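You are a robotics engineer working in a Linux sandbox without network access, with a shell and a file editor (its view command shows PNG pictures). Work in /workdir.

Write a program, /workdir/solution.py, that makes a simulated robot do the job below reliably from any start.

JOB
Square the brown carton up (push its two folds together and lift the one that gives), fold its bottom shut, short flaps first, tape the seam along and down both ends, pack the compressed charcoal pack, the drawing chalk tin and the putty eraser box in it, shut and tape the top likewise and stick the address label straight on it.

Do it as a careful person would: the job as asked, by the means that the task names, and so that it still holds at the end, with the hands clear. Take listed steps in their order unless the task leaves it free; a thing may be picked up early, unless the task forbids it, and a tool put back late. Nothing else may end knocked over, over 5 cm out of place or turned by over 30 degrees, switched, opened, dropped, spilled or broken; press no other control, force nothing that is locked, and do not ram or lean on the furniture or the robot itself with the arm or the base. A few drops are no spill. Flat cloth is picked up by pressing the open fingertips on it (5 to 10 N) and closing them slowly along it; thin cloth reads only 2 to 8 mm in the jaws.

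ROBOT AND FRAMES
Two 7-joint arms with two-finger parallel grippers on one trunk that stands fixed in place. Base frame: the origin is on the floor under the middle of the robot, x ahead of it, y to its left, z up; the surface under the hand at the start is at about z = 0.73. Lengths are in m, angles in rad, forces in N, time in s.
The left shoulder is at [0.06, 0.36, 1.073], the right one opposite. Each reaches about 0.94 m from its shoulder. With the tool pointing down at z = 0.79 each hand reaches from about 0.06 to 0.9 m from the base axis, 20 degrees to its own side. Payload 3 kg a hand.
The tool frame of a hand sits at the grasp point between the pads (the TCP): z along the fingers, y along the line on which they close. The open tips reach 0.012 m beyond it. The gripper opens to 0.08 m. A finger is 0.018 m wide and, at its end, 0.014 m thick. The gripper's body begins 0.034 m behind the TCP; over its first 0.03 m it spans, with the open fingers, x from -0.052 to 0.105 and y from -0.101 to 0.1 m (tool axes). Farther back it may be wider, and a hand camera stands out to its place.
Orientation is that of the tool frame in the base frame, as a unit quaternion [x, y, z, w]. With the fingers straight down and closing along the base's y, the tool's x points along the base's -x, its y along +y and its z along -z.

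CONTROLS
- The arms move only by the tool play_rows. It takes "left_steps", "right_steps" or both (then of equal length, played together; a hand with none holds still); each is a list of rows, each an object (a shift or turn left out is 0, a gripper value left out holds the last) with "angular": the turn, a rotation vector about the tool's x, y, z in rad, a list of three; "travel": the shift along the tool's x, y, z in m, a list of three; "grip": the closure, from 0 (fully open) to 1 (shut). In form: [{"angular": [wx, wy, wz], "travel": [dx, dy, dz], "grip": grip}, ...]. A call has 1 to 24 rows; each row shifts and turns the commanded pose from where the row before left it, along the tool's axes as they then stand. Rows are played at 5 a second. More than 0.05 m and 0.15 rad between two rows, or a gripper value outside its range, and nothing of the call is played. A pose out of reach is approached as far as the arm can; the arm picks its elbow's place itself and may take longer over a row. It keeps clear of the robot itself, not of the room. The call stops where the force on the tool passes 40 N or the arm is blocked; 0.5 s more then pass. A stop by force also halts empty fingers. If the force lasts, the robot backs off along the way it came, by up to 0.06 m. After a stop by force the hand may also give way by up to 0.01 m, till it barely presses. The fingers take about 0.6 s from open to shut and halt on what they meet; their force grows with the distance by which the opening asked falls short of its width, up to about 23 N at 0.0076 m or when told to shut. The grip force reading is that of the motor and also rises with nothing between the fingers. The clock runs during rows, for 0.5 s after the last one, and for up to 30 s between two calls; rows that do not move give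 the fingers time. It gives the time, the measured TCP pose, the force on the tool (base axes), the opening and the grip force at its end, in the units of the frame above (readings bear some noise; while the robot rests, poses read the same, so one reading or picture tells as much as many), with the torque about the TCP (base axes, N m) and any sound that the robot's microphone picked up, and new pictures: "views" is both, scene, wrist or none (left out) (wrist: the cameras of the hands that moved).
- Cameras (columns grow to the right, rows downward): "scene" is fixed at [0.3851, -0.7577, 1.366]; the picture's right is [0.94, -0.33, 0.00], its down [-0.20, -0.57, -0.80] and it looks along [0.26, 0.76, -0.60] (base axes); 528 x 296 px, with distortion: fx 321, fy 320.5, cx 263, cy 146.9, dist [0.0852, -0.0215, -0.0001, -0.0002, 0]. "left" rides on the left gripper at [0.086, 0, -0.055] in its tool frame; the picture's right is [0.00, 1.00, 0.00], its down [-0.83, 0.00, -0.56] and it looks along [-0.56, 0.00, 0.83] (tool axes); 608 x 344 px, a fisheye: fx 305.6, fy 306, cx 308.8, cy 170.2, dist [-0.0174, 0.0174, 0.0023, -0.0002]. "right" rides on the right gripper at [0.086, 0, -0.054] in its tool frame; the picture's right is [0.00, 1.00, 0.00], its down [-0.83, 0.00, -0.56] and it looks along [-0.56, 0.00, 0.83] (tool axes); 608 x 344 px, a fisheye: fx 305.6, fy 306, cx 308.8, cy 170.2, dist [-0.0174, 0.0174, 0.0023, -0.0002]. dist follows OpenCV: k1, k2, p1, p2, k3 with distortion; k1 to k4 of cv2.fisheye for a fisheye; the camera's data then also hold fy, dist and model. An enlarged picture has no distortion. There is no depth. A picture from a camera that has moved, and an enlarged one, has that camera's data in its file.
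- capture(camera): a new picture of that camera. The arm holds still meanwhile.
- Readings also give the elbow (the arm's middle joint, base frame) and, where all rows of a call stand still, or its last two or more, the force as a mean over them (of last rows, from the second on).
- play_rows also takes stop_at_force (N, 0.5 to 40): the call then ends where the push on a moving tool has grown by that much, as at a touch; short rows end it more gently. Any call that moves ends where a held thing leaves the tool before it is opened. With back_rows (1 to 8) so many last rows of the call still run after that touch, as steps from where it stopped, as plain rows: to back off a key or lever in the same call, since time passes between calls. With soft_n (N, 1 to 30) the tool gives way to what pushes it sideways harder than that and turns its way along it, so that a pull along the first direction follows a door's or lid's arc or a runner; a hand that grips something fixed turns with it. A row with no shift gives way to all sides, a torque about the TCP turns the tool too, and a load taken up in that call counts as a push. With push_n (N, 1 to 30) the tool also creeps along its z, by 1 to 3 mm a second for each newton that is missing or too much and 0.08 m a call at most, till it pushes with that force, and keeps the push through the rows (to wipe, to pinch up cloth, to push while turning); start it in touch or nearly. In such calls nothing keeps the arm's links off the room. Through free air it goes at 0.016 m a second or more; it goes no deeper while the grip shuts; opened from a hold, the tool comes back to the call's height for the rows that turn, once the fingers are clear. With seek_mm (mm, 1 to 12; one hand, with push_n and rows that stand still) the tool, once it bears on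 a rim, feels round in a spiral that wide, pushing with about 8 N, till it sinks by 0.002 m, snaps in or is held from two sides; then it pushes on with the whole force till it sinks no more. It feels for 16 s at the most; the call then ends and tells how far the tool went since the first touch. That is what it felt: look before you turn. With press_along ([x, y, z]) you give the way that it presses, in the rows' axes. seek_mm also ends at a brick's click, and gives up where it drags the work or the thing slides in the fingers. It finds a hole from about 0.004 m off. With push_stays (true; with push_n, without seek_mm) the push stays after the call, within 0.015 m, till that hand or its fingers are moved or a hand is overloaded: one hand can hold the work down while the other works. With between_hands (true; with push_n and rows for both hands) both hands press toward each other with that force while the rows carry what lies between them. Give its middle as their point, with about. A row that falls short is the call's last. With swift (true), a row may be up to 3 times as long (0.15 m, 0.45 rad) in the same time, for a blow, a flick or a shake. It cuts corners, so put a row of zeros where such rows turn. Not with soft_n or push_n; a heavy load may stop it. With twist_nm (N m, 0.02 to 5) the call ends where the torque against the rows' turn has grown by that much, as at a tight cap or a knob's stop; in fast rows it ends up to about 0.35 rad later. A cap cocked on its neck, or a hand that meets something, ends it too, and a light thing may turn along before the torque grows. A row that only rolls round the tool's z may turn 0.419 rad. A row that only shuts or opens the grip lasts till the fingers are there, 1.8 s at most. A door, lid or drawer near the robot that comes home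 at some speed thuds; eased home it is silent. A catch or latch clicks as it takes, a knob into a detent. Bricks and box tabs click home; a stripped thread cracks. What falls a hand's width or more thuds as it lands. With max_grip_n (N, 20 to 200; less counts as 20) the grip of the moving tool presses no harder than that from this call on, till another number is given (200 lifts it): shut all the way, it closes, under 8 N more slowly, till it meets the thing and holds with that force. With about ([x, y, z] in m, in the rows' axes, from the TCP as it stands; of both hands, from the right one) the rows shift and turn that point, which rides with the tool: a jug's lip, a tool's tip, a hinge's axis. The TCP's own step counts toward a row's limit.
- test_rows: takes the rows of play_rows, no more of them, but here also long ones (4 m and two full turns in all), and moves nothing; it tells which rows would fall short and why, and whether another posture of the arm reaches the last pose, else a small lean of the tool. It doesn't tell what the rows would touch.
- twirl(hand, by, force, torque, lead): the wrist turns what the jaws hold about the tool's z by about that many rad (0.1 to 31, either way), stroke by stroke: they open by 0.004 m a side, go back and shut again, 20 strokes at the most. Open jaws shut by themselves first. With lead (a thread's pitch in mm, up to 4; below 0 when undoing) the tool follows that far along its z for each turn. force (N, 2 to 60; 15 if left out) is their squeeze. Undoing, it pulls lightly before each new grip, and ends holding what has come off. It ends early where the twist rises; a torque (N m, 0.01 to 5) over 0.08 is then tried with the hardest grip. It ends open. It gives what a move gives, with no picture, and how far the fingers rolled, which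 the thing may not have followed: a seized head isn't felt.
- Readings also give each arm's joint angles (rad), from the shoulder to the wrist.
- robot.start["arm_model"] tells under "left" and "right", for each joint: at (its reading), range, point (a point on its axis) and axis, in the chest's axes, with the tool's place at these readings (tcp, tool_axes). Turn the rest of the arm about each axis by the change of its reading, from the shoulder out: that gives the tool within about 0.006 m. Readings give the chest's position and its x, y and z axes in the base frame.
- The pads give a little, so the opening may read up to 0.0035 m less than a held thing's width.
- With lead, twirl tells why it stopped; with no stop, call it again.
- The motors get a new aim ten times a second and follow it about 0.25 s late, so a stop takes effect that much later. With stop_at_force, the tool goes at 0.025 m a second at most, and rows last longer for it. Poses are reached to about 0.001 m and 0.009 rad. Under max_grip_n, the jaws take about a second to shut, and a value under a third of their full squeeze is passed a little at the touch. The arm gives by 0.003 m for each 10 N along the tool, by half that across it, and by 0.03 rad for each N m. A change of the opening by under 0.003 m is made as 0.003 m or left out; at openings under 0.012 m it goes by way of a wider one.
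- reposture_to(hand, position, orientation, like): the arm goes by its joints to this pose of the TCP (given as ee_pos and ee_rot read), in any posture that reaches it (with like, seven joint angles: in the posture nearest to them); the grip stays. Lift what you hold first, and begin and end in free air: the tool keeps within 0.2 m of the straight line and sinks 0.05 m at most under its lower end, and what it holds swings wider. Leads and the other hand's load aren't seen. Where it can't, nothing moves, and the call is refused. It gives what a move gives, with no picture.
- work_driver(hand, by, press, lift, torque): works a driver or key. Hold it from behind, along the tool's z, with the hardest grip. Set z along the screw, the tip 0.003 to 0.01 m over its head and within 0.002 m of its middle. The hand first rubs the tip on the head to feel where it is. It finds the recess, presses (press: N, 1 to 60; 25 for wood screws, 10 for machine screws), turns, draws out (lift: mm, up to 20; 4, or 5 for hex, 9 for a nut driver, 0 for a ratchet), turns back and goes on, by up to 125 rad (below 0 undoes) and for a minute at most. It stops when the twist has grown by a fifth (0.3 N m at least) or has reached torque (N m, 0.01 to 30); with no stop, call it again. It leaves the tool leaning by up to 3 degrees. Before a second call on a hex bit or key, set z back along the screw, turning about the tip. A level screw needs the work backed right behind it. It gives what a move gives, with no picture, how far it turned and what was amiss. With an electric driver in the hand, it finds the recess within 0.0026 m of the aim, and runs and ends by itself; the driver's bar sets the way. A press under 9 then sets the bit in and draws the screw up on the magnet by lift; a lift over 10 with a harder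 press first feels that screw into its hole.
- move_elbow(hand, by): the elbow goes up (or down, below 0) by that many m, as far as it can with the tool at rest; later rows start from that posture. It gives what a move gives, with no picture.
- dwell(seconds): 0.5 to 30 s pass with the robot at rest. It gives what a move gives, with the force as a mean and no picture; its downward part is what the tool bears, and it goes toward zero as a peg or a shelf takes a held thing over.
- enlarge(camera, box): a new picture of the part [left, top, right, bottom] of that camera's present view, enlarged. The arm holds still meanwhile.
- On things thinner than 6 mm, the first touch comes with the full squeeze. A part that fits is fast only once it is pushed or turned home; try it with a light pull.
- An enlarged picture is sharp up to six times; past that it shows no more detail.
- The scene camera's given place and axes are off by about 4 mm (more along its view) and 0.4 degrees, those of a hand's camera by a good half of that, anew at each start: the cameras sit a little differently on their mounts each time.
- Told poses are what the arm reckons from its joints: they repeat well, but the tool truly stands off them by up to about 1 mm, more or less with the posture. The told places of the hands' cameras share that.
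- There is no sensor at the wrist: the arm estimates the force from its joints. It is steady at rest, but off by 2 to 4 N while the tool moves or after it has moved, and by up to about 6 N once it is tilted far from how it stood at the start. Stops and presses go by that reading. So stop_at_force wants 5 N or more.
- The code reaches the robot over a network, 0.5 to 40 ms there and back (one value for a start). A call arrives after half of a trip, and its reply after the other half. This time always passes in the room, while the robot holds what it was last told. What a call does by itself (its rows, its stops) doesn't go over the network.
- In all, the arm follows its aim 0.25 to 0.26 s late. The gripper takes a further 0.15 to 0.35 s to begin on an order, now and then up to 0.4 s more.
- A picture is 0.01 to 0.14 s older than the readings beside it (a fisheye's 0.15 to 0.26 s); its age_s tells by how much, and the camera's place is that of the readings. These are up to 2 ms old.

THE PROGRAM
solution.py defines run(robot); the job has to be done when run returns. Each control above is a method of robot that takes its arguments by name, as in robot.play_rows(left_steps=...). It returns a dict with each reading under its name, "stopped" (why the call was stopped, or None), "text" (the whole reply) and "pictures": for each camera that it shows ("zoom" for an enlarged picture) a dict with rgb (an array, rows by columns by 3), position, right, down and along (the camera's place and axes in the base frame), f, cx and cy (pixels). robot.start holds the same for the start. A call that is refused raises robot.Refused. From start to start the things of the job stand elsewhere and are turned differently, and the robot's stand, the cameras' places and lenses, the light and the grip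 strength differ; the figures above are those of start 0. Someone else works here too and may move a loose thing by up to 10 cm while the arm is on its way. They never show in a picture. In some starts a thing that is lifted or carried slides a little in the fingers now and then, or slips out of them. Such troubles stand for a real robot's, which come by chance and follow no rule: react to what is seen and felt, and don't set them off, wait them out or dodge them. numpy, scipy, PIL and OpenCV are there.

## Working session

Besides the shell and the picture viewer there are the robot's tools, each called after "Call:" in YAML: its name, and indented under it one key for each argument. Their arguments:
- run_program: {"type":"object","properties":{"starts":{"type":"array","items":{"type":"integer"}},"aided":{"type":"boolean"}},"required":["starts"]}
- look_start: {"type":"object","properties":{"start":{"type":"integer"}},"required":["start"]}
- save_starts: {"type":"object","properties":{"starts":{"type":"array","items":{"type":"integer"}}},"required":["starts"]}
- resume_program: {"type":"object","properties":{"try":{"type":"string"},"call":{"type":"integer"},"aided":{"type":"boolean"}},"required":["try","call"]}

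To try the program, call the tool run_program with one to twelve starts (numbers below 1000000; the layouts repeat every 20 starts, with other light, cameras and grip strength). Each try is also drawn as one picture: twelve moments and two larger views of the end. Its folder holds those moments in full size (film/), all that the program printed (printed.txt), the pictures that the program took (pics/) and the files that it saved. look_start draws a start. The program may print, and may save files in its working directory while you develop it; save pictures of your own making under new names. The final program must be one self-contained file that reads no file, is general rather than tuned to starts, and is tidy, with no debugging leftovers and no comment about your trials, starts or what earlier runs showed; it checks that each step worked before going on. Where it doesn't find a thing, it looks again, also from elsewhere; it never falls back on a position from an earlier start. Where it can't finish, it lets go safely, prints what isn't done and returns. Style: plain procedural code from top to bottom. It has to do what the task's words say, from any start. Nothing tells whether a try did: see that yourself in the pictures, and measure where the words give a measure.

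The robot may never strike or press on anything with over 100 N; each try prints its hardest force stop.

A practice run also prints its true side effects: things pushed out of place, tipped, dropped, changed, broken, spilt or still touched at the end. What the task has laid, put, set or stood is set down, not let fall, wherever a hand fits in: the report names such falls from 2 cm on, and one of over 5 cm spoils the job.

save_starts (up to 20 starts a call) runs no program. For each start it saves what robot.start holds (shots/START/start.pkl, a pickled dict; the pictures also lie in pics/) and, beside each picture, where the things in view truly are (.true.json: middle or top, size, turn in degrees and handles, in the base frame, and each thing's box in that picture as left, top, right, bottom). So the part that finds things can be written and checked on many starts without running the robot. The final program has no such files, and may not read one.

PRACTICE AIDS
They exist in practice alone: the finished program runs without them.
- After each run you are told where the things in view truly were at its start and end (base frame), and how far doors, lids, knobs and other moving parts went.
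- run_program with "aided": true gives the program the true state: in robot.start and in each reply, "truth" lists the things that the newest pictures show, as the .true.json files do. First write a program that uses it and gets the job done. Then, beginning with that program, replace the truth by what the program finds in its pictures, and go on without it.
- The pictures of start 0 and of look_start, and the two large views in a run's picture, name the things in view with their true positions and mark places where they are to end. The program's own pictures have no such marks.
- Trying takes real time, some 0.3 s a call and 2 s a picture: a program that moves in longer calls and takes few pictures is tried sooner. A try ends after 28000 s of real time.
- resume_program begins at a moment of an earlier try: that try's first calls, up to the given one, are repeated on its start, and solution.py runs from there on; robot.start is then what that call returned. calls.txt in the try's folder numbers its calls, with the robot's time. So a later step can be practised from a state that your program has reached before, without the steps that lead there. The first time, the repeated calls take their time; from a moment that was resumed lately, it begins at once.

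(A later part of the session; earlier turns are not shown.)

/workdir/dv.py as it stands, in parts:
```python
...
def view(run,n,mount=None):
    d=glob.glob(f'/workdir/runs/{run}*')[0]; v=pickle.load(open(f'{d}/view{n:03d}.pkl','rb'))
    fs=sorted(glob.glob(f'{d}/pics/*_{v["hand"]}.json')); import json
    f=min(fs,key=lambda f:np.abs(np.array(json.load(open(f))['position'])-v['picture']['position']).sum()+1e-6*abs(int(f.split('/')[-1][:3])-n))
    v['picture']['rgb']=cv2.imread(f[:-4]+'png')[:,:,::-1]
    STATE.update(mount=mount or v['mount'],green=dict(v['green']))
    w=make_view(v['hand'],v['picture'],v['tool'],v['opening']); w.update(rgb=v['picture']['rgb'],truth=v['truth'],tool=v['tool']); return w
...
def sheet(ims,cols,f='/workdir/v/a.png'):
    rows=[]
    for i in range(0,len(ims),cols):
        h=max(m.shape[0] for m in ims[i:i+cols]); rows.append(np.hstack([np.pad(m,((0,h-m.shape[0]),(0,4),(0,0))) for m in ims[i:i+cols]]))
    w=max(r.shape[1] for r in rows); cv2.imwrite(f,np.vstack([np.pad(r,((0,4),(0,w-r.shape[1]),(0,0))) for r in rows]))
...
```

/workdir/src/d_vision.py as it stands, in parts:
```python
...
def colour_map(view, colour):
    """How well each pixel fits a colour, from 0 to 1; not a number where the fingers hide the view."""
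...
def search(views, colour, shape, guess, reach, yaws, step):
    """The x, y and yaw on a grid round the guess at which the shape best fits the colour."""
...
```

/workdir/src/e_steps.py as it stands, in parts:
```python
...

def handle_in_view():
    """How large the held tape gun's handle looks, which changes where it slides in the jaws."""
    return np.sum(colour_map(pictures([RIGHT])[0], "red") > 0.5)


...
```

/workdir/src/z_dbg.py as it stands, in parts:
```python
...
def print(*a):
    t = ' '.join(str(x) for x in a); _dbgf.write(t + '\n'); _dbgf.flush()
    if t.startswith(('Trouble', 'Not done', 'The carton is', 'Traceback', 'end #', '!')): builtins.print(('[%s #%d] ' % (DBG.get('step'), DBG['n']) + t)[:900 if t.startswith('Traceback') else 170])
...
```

View /workdir/v/a.png

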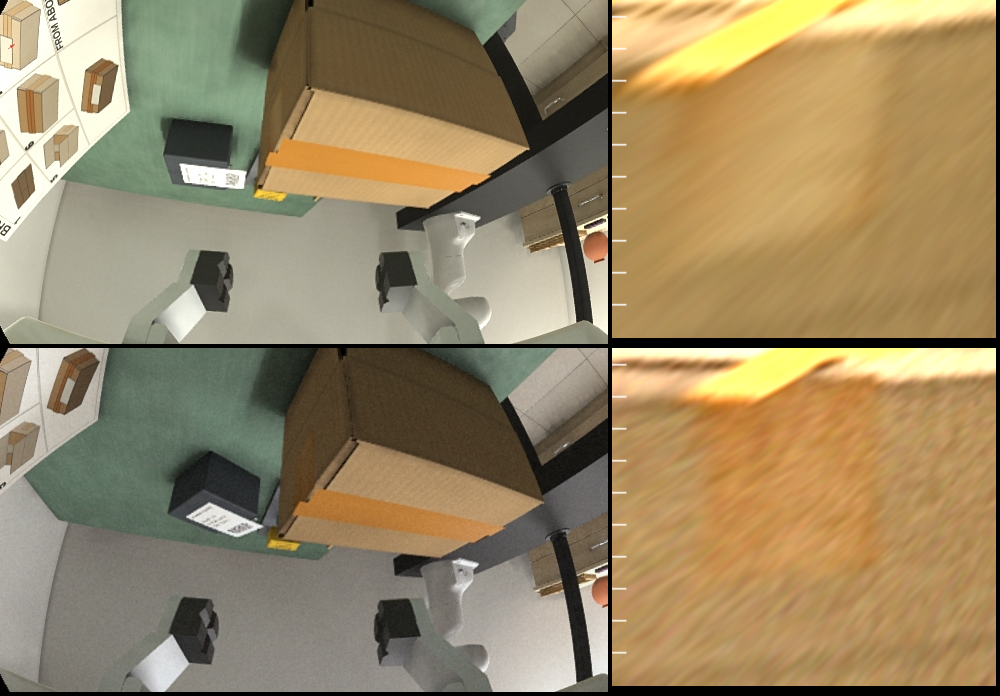

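```bash
cd /workdir && python3 - <<'EOF'
import glob,re
for f in sorted(glob.glob('runs/*/log.txt')):
    L=open(f).read().split('\n'); calls=[int(l.split()[0]) for l in L if ' slide_gun:' in l and 'travel' not in l]
    if not calls: continue
    try: D=open(f.replace('log.txt','dbg.txt')).read()
    except: continue
    fits=[(int(m[1]),m[2],m[3]) for m in re.finditer(r'fit (\d+) \w+ \S+ q(0\.[6-9]\d|1\.00) \(([^)]*)\)',D) if 'brown' not in m[0]]
    last=-9
    for c in calls:
        if c-last>3:
            b=[x for x in fits if x[0]<c][-1:]; a=[x for x in fits if x[0]>c][:1]; F=[l for l in L if l.startswith(f'{c} ')][0]
            print(f[5:-8],c,b,'->',a,re.search(r'F\[[^]]*\]',F)[0])
        last=c
EOF
echo; ./lg 121_start143 150 172 | sed 's/| [a-z]*=.* c\[/| c[/' | cut -c1-170; ./lg 121_start143 383 450 | sed 's/| [a-z]*=.* c\[/| c[/' | cut -c1-170 | grep -v "repo\|straighten"
```

```text
082_start11 203 [] -> [] F[-0.4, 0.1, 13.1]
087_start39 395 [(393, '0.98', '0.666 -0.563 -95.4')] -> [(399, '0.98', '0.695 -0.580 -64.5')] F[-2.2, -0.5, 12.8]
103_start104 297 [(295, '0.98', '0.594 -0.584 100.7')] -> [(310, '0.98', '0.602 -0.578 91.6')] F[-5.2, 2.0, 14.1]
103_start104 312 [(310, '0.98', '0.602 -0.578 91.6')] -> [(315, '0.98', '0.599 -0.578 60.5')] F[-1.9, -0.4, 12.9]
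109_start108 195 [(193, '0.97', '0.828 -0.231 -106.1')] -> [(202, '0.94', '0.694 -0.675 -84.0')] F[-4.8, -2.2, 16.2]
109_start108 204 [(202, '0.94', '0.694 -0.675 -84.0')] -> [(207, '0.98', '0.692 -0.682 -56.6')] F[-3.6, 1.5, 12.5]
109_start111 435 [(432, '0.98', '0.633 -0.676 101.7')] -> [(438, '0.98', '0.646 -0.678 68.3')] F[0.1, 2.7, 10.3]
121_start139 443 [(441, '1.00', '0.802 -0.658 0.3')] -> [(446, '1.00', '0.706 -0.578 2.2')] F[-0.1, -0.1, 6.9]
121_start142 252 [(249, '0.98', '0.713 -0.608 -97.8')] -> [(256, '0.99', '0.746 -0.620 -79.8')] F[-0.5, -0.4, 11.9]
121_start142 258 [(256, '0.99', '0.746 -0.620 -79.8')] -> [] F[-1.5, -0.2, 2.5]
121_start143 622 [(620, '0.98', '0.549 -0.460 -70.3')] -> [(626, '0.98', '0.595 -0.656 -44.9')] F[-2.4, 0.4, 14.4]

150 t275 roll:1209| R[0.7614,-0.2124,1.0969] F[1.2,0.8,-3.9] o0.0220 | c[0.62,-0.293,0.856] y0 t90 | 
151 t276 roll:1209| R[0.7616,-0.2127,1.0952] F[0.6,-0.3,-3.5] o0.0220 | c[0.62,-0.293,0.856] y0 t90 | 
152 t277 roll:1209| R[0.7614,-0.2125,1.0939] F[0.8,-0.1,-4.2] o0.0220 | c[0.62,-0.293,0.856] y0 t90 | 
153 t278 roll:1209| R[0.7613,-0.2123,1.0926] F[1.2,-0.5,-2.1] o0.0220 | c[0.62,-0.293,0.856] y0 t90 | 
154 t279 roll:1209| R[0.7613,-0.2122,1.0924] F[1.7,-0.4,1.5] o0.0220 | c[0.62,-0.293,0.856] y0 t90 | heard: rip
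155 t280 roll:1209| R[0.7613,-0.2121,1.0923] F[2.0,-0.6,4.2] o0.0220 | c[0.62,-0.292,0.856] y0 t90 | 
156 t282 roll:1209| R[0.7191,-0.2109,1.0923] F[2.9,0.4,7.5] o0.0220 | c[0.62,-0.292,0.856] y0 t90 | heard: rip
157 t283 run_gun:1266| L[0.5648,-0.208,0.9279] F[0.9,-0.2,-0.6] o0.0640 | c[0.62,-0.292,0.856] y0 t90 | 
158 t286 run_gun:1267| L[0.6234,-0.149,0.9418] F[-1.5,-0.4,0.4] o0.0640 | c[0.62,-0.292,0.856] y0 t90 | 
159 t288 run_gun:1268| L[0.6238,-0.1484,0.9191] F[-2.1,-0.9,12.9] o0.0638 | c[0.62,-0.293,0.856] y0 t90 | 
160 t293 roll:1209| R[0.4876,-0.2027,1.0728] F[2.2,1.3,5.0] o0.0230 | c[0.62,-0.293,0.856] y0 t90 | heard: rip,rip,rip
161 t298 roll:1209| R[0.3391,-0.1974,0.9789] F[1.9,1.1,-4.0] o0.0220 | c[0.62,-0.293,0.856] y0 t90 | heard: rip,rip,rip
162 t299 roll:1209| R[0.3481,-0.1974,0.9784] F[-2.5,1.9,-3.8] o0.0232 | c[0.622,-0.293,0.856] y0 t90 | heard: rip
163 t300 roll:1209| R[0.35,-0.1972,0.9788] F[-3.7,1.1,-3.3] o0.0237 | c[0.622,-0.293,0.856] y0 t90 | 
164 t301 roll:1209| R[0.3525,-0.1971,0.9787] F[-3.2,0.9,-4.6] o0.0241 | c[0.622,-0.293,0.856] y0 t90 | 
165 t302 roll:1209| R[0.3543,-0.1971,0.9787] F[-4.2,0.7,-3.8] o0.0244 | c[0.622,-0.293,0.856] y0 t90 | 
166 t304 roll:1209| R[0.355,-0.1971,0.934] F[-2.9,-0.2,-3.4] o0.0245 | c[0.622,-0.293,0.856] y0 t90 | heard: rip
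167 t308 let_go:1577| R[0.3556,-0.4301,1.0132] F[1.3,-0.4,-3.7] o0.0246 | c[0.622,-0.293,0.856] y0 t90 | heard: rip,snap
168 t312 travel:488| R[0.5327,-0.7568,0.928] F[0.9,0.1,-3.6] o0.0220 | c[0.622,-0.293,0.856] y0 t90 | 
169 t320 lay_gun:876| R[0.5344,-0.7568,0.7593] F[1.5,-1.4,0.3] o0.0220 | c[0.622,-0.292,0.856] y0 t90 | stopped in row 4 (right hand): the force on the tool changed by as
170 t321 set_jaws:417| R[0.5345,-0.7565,0.7592] F[2.1,-0.1,0.1] o0.0560 | c[0.622,-0.292,0.856] y0 t90 | 
171 t322 lay_gun:879| R[0.5336,-0.7543,0.927] F[2.1,-1.0,-0.2] o0.0560 | c[0.622,-0.293,0.856] y0 t90 | 
172 t323 let_go:1586| L[0.6271,-0.1308,0.9602] F[-0.9,0.0,-1.5] o0.0640 R[0.5348,-0.7529,0.9664] F[1.9,-0.1,-0.4] o0.0560 | c[0.622,-0.293,0.856] y0 t90 | 
384 t688 take_gun:866| R[0.537,-0.753,0.814] F[0.7,-1.0,0.4] o0.0561 | c[0.624,-0.294,0.777] y179 t90 | 
385 t691 take_gun:867| R[0.5358,-0.7532,0.7589] F[-0.3,0.7,0.1] o0.0561 | c[0.624,-0.294,0.777] y179 t90 | 
386 t693 set_jaws:417| R[0.5361,-0.7529,0.7589] F[0.6,-0.8,0.6] o0.0220 | c[0.624,-0.294,0.777] y179 t90 | 
388 t695 take_gun:870| R[0.5362,-0.7532,0.7829] F[0.2,-1.0,-5.6] o0.0220 | c[0.624,-0.294,0.777] y179 t90 | 
389 t696 run_gun:1254| R[0.6268,-0.5073,0.784] F[0.1,1.7,-5.2] o0.0220 | c[0.624,-0.294,0.777] y179 t90 | 
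390 t701 run_gun:1255| R[0.7445,-0.4306,0.9738] F[1.2,1.2,-5.5] o0.0220 | c[0.624,-0.294,0.777] y179 t90 | 
391 t704 roll:1209| R[0.7599,-0.2112,0.9598] F[0.9,-0.5,-4.2] o0.0220 | c[0.624,-0.294,0.777] y179 t90 | 
393 t708 let_go:1577| R[0.7592,-0.4332,1.0383] F[1.2,2.1,-2.9] o0.0220 | c[0.624,-0.294,0.777] y179 t90 | 
394 t712 travel:488| R[0.533,-0.7552,0.9276] F[1.8,-1.5,-4.4] o0.0220 | c[0.624,-0.294,0.777] y179 t90 | 
395 t720 lay_gun:876| R[0.5352,-0.755,0.7591] F[3.1,-0.9,1.7] o0.0220 | c[0.624,-0.294,0.777] y179 t90 | 
396 t722 set_jaws:417| R[0.5344,-0.7544,0.7596] F[1.7,-0.6,0.6] o0.0560 | c[0.624,-0.294,0.777] y179 t90 | 
397 t723 lay_gun:879| R[0.5331,-0.7553,0.9276] F[1.3,-0.7,-1.3] o0.0560 | c[0.624,-0.294,0.777] y179 t90 | 
398 t724 let_go:1586| L[0.5534,-0.2123,0.8767] F[-1.8,1.4,-0.8] o0.0640 R[0.533,-0.7552,0.9669] F[0.4,0.6,-0.4] o0.0560 | c[0.622,-0.294,0.777] y179 t90 | 
401 t730 travel:488| L[0.48,0.1585,1.0992] F[-0.4,-0.3,-0.2] o0.0638 R[0.4786,-0.5808,1.1002] F[-0.3,0.4,0.0] o0.0560 | c[0.622,-0.294,0.777] y179 t90 | 
402 t733 travel:488| L[0.4708,-0.0602,1.0979] F[0.6,1.1,-1.3] o0.0638 R[0.4721,-0.3627,1.0981] F[1.3,-0.6,-0.6] o0.0560 | c[0.622,-0.294,0.777] y179 t90 | 
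406 t737 travel:488| L[0.48,0.16,1.0991] F[-0.9,-1.8,-0.7] o0.0638 | c[0.622,-0.294,0.777] y179 t90 | 
407 t741 travel:488| R[0.5029,-0.7671,1.0573] F[0.5,-1.7,-0.7] o0.0560 | c[0.622,-0.294,0.777] y179 t90 | 
409 t744 travel:488| L[0.5635,-0.2101,0.8999] F[-1.0,-0.2,-0.2] o0.0638 | c[0.622,-0.294,0.777] y179 t90 | 
410 t746 run_gun:1252| L[0.5635,-0.2104,0.8398] F[-2.0,1.2,8.7] o0.0629 | c[0.622,-0.294,0.777] y179 t90 | 
411 t748 travel:488| R[0.5341,-0.7517,0.9284] F[2.1,-0.7,-0.2] o0.0560 | c[0.622,-0.294,0.777] y179 t90 | 
413 t750 take_gun:866| R[0.5346,-0.7511,0.8133] F[1.9,-0.3,-0.3] o0.0560 | c[0.622,-0.294,0.777] y179 t90 | 
414 t752 take_gun:867| R[0.5345,-0.7509,0.7583] F[2.1,-0.7,-1.2] o0.0560 | c[0.622,-0.294,0.777] y179 t90 | 
415 t754 set_jaws:417| R[0.5347,-0.751,0.7578] F[1.8,-0.7,-0.6] o0.0220 | c[0.622,-0.294,0.777] y179 t90 | 
417 t755 take_gun:870| R[0.535,-0.7512,0.7828] F[1.6,0.0,-5.3] o0.0220 | c[0.622,-0.294,0.777] y179 t90 | 
418 t757 run_gun:1254| R[0.6241,-0.5075,0.7847] F[1.9,-2.1,1.7] o0.0232 | c[0.622,-0.294,0.777] y179 t90 | 
419 t759 run_gun:1255| R[0.6303,-0.5017,0.875] F[2.7,0.1,-0.7] o0.0000 | c[0.622,-0.294,0.777] y179 t90 | stopped in row 7 (right hand): the held thing left the tool
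420 t760 set_jaws:417| R[0.6302,-0.5018,0.8749] F[2.6,0.2,-0.6] o0.0000 | c[0.622,-0.294,0.777] y179 t90 | 
421 t761 let_go:1586| L[0.5506,-0.2106,0.8854] F[0.6,-1.6,-0.6] o0.0638 R[0.633,-0.5051,0.9147] F[1.3,-0.4,-1.8] o0.0000 | c[0.621,-0.294,0.777] y179 t90 | 
424 t767 travel:488| L[0.4803,0.1598,1.1006] F[-0.3,-0.1,-1.5] o0.0638 R[0.4809,-0.5805,1.1003] F[3.3,-0.1,-0.7] o0.0000 | c[0.621,-0.294,0.777] y179 t90 | 
426 t772 travel:488| L[0.4675,-0.0605,1.0977] F[-1.1,1.3,-2.7] o0.0638 R[0.4688,-0.363,1.0976] F[2.0,-0.5,-0.2] o0.0000 | c[0.621,-0.294,0.777] y179 t90 | 
430 t776 travel:488| L[0.4801,0.1601,1.1] F[-0.7,-0.6,-2.0] o0.0638 | c[0.621,-0.294,0.777] y179 t90 | 
431 t778 travel:488| R[0.5271,-0.5391,1.0573] F[1.5,0.1,0.1] o0.0000 | c[0.621,-0.294,0.777] y179 t90 | 
433 t782 travel:488| L[0.5623,-0.2115,0.9014] F[-1.2,0.0,-0.3] o0.0638 | c[0.621,-0.294,0.777] y179 t90 | 
434 t784 run_gun:1252| L[0.5633,-0.2111,0.8397] F[1.1,1.6,12.2] o0.0629 | c[0.621,-0.294,0.777] y179 t90 | 
435 t787 travel:488| R[0.5454,-0.4991,0.9283] F[1.4,-1.1,0.0] o0.0559 | c[0.621,-0.294,0.777] y179 t90 | 
437 t788 take_gun:866| R[0.5478,-0.5011,0.8131] F[1.1,0.9,-0.3] o0.0559 | c[0.621,-0.294,0.777] y179 t90 | 
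438 t791 take_gun:867| R[0.5484,-0.5003,0.7582] F[2.2,0.5,0.4] o0.0559 | c[0.621,-0.294,0.777] y179 t90 | 
439 t792 set_jaws:417| R[0.548,-0.5002,0.758] F[2.0,-0.1,0.7] o0.0220 | c[0.621,-0.294,0.777] y179 t90 | 
441 t794 take_gun:870| R[0.5477,-0.5007,0.7812] F[-1.0,-0.6,-5.4] o0.0220 | c[0.621,-0.294,0.777] y179 t90 | 
442 t795 run_gun:1254| R[0.6231,-0.508,0.7825] F[0.8,-0.1,-4.7] o0.0220 | c[0.621,-0.294,0.777] y179 t90 | 
443 t799 run_gun:1255| R[0.7429,-0.4298,0.9725] F[0.9,-0.2,-3.3] o0.0220 | c[0.621,-0.294,0.777] y179 t90 | 
444 t802 roll:1209| R[0.7565,-0.2092,0.9568] F[0.7,0.3,-4.7] o0.0220 | c[0.621,-0.294,0.777] y179 t90 | 
446 t806 let_go:1577| R[0.7559,-0.4318,1.0374] F[1.5,1.2,-3.4] o0.0220 | c[0.621,-0.294,0.777] y179 t90 | 
447 t810 travel:488| R[0.5323,-0.7559,0.9288] F[1.0,-0.5,-4.9] o0.0220 | c[0.621,-0.294,0.777] y179 t90 | 
448 t818 lay_gun:876| R[0.5338,-0.7556,0.7584] F[0.1,-1.1,-0.4] o0.0220 | c[0.621,-0.294,0.777] y179 t90 | 
449 t819 set_jaws:417| R[0.5333,-0.755,0.7566] F[1.3,-1.4,0.7] o0.0560 | c[0.621,-0.294,0.777] y179 t90 | 
450 t821 lay_gun:879| R[0.5333,-0.7559,0.9291] F[0.9,0.6,0.0] o0.0560 | c[0.621,-0.294,0.777] y179 t90 | 
```

```bash
cd /workdir && grep "handle_in_view" runs/121_start143/log.txt | awk '{printf "%s ",$1}'; echo; cat > t34.py <<'EOF'
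from dv import *
import sys
r=sys.argv[1]; ims=[]
ns=[int(l.split()[0]) for l in open(f'runs/{r}/log.txt') if 'handle_in_view' in l]
for n in ns[int(sys.argv[2]):int(sys.argv[3])]:
    v=view(r,n); a=np.sum(colour_map(v,'red')>0.5); im=np.ascontiguousarray(v['rgb'][:,170:450,::-1]); cv2.putText(im,f'{n} {a}',(5,20),0,0.6,(0,255,255),1); ims.append(im); print(n,a,end='; ')
sheet(ims,6)
EOF
python3 t34.py 121_start143 1 19
```

```text
21 139 144 387 392 416 440 445 469 474 498 503 527 532 558 563 587 592 647 652 678 683 
139 40591; 144 44737; 387 39505; 392 45012; 416 40810; 440 39289; 445 49901; 469 39744; 474 86404; 498 39780; 503 48001; 527 40224; 532 53706; 558 40059; 563 72393; 587 39835; 592 22527; 647 38903; 
```

View /workdir/v/a.png

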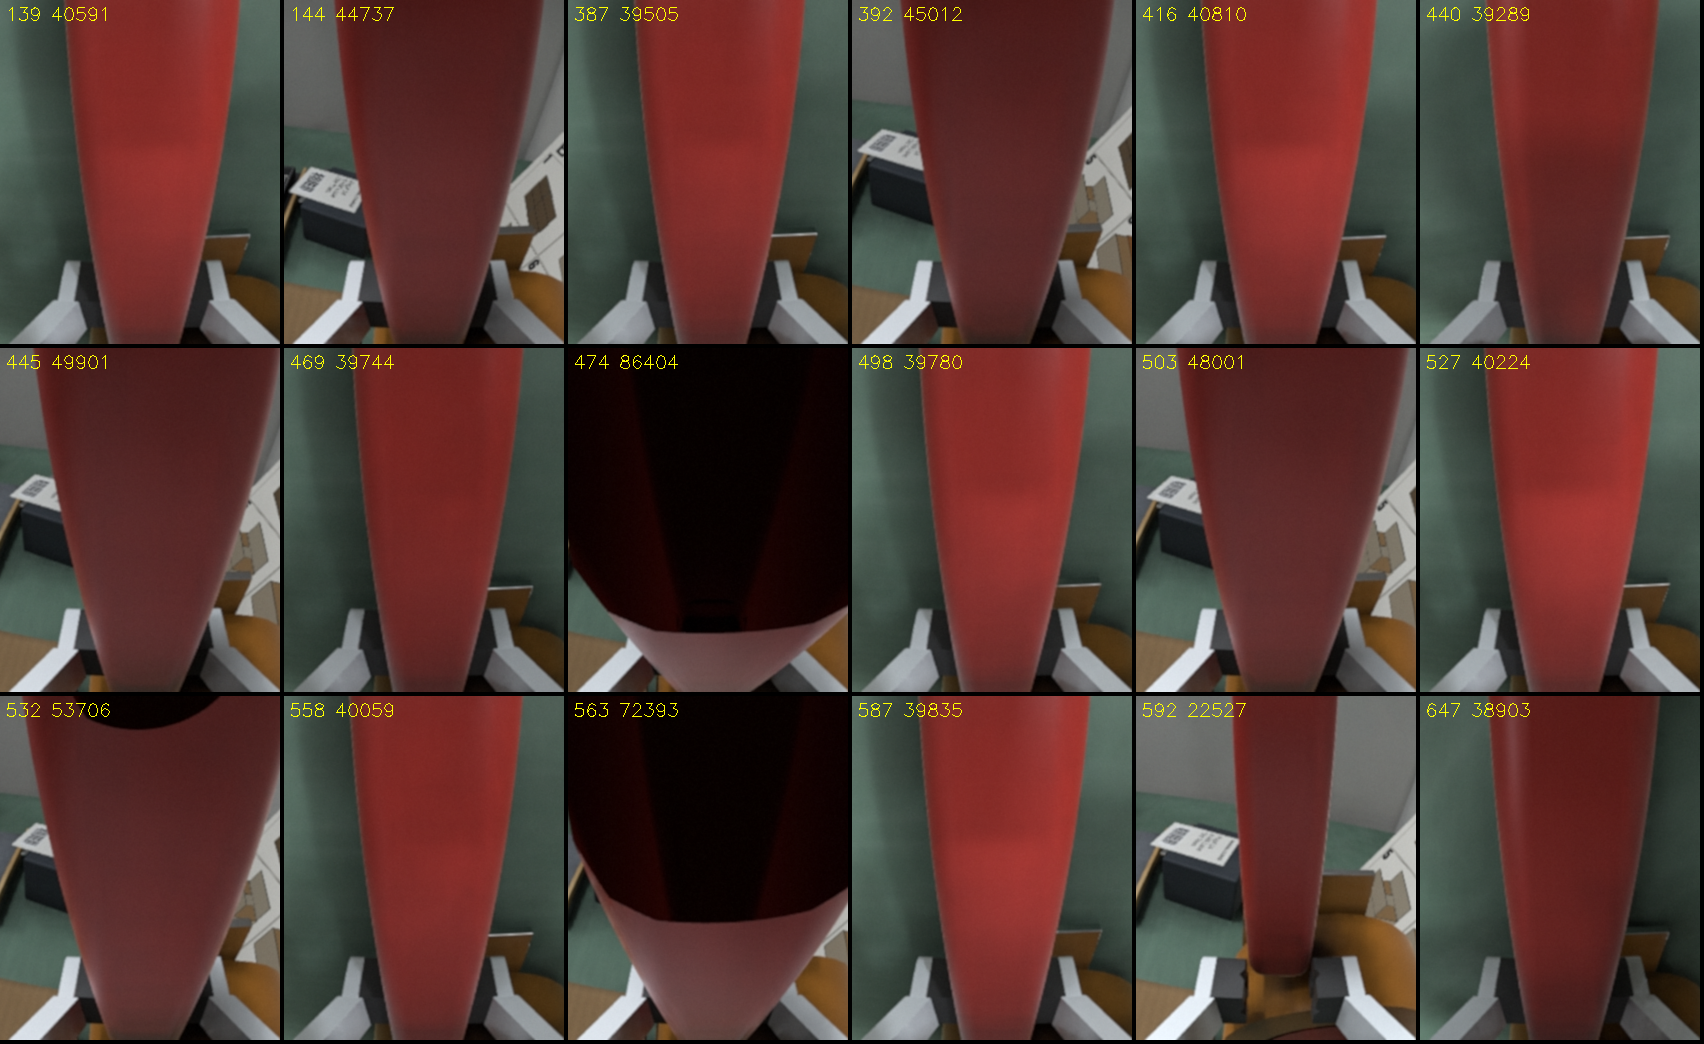

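```bash
cd /workdir && cat > t35.py <<'EOF'
from dv import *
import re,os
out=[]
for d in sorted(glob.glob('runs/111_*')+glob.glob('runs/12[01]_*')+glob.glob('runs/119_*')):
    r=d[5:]; L=[l for l in open(d+'/log.txt') if 'handle_in_view' in l]
    g=re.findall(r'PRESS \S+ \S+ \S+ (\S+)',open(d+'/dbg.txt').read())
    rat=[]; seated=None
    for l in L:
        n=int(l.split()[0]); a=np.sum(colour_map(view(r,n),'red')>0.5)
        if 'take_gun' in l: seated=a
        else: rat.append(round(100*(a/seated-1)))
    out.append((float(g[0]) if g else 0,r,rat))
for o in sorted(out): print(*o)
EOF
python3 t35.py
```

```text
Traceback (most recent call last):
  File "/workdir/t35.py", line 11, in <module>
    else: rat.append(round(100*(a/seated-1)))
                                ~^~~~~~~
TypeError: unsupported operand type(s) for /: 'int' and 'NoneType'
```

```bash
cd /workdir && ls && wc -l src/* fallback_112.py && cat mk.py
```

```text
cam.py
dv.py
e1.py
e_label.py
ed.py
fallback_112.py
fl.sh
kin.py
lg
lib0.py
mk.py
mkx.py
p.py
pics
pr.sh
runs
shots
solution.py
src
src_075
src_087
src_109
src_112
start0
t1.py
t10.py
t11.py
t12.py
t13.py
t14.py
t15.py
t16.py
t17.py
t18.py
t19.py
t2.py
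t20.py
t21.py
t22.py
t23.py
t24.py
t25.py
t26.py
t27.py
t28.py
t29.py
t3.py
t30.py
t31.py
t32.py
t33.py
t34.py
t35.py
t4.py
t5.py
t6.py
t7.py
t8.py
t9.py
tile.py
v
x.py
   240 src/a_head.py
    92 src/b_shapes.py
   170 src/c_robot.py
   291 src/d_vision.py
   855 src/e_steps.py
   109 src/z_dbg.py
  1612 fallback_112.py
  3369 total
#!/usr/bin/env python3
# mk.py final | mk.py [last] | mk.py resume <try> <first> [last]
import sys,glob,base64,os
src=''.join(open(f'/workdir/src/{f}.py').read() for f in ('a_head','b_shapes','c_robot','d_vision','e_steps'))
a=sys.argv[1:]
if a[:1]==['final']: src=''.join(l for l in src.splitlines(True) if not l.rstrip().endswith('# dbg'))
if a[:1]!=['final']:
    first,last,call,res=0,99,0,None
    if a[:1]==['resume']:
        first=int(a[2]); f=glob.glob(f'/workdir/runs/{a[1]}*/state_{first:02d}_*.pkl'); assert len(f)==1,f; f=f[0]
        call=int(f[:-4].split('_')[-1]); res=base64.b64encode(open(f,'rb').read()).decode(); last=int(a[3]) if a[3:] else 99
        print('resume',f.split('/')[-2],'call',call)
    elif a: last=int(a[0])
    src+=f'\n\nFIRST,LAST,FIRST_CALL,RESYNC,RESUME={first},{last},{call},False,{res!r}\nINJECT={os.environ.get("INJECT")}\n'+open('/workdir/src/z_dbg.py').read()
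open('/workdir/solution.py','w').write(src); compile(src,'solution.py','exec')
```

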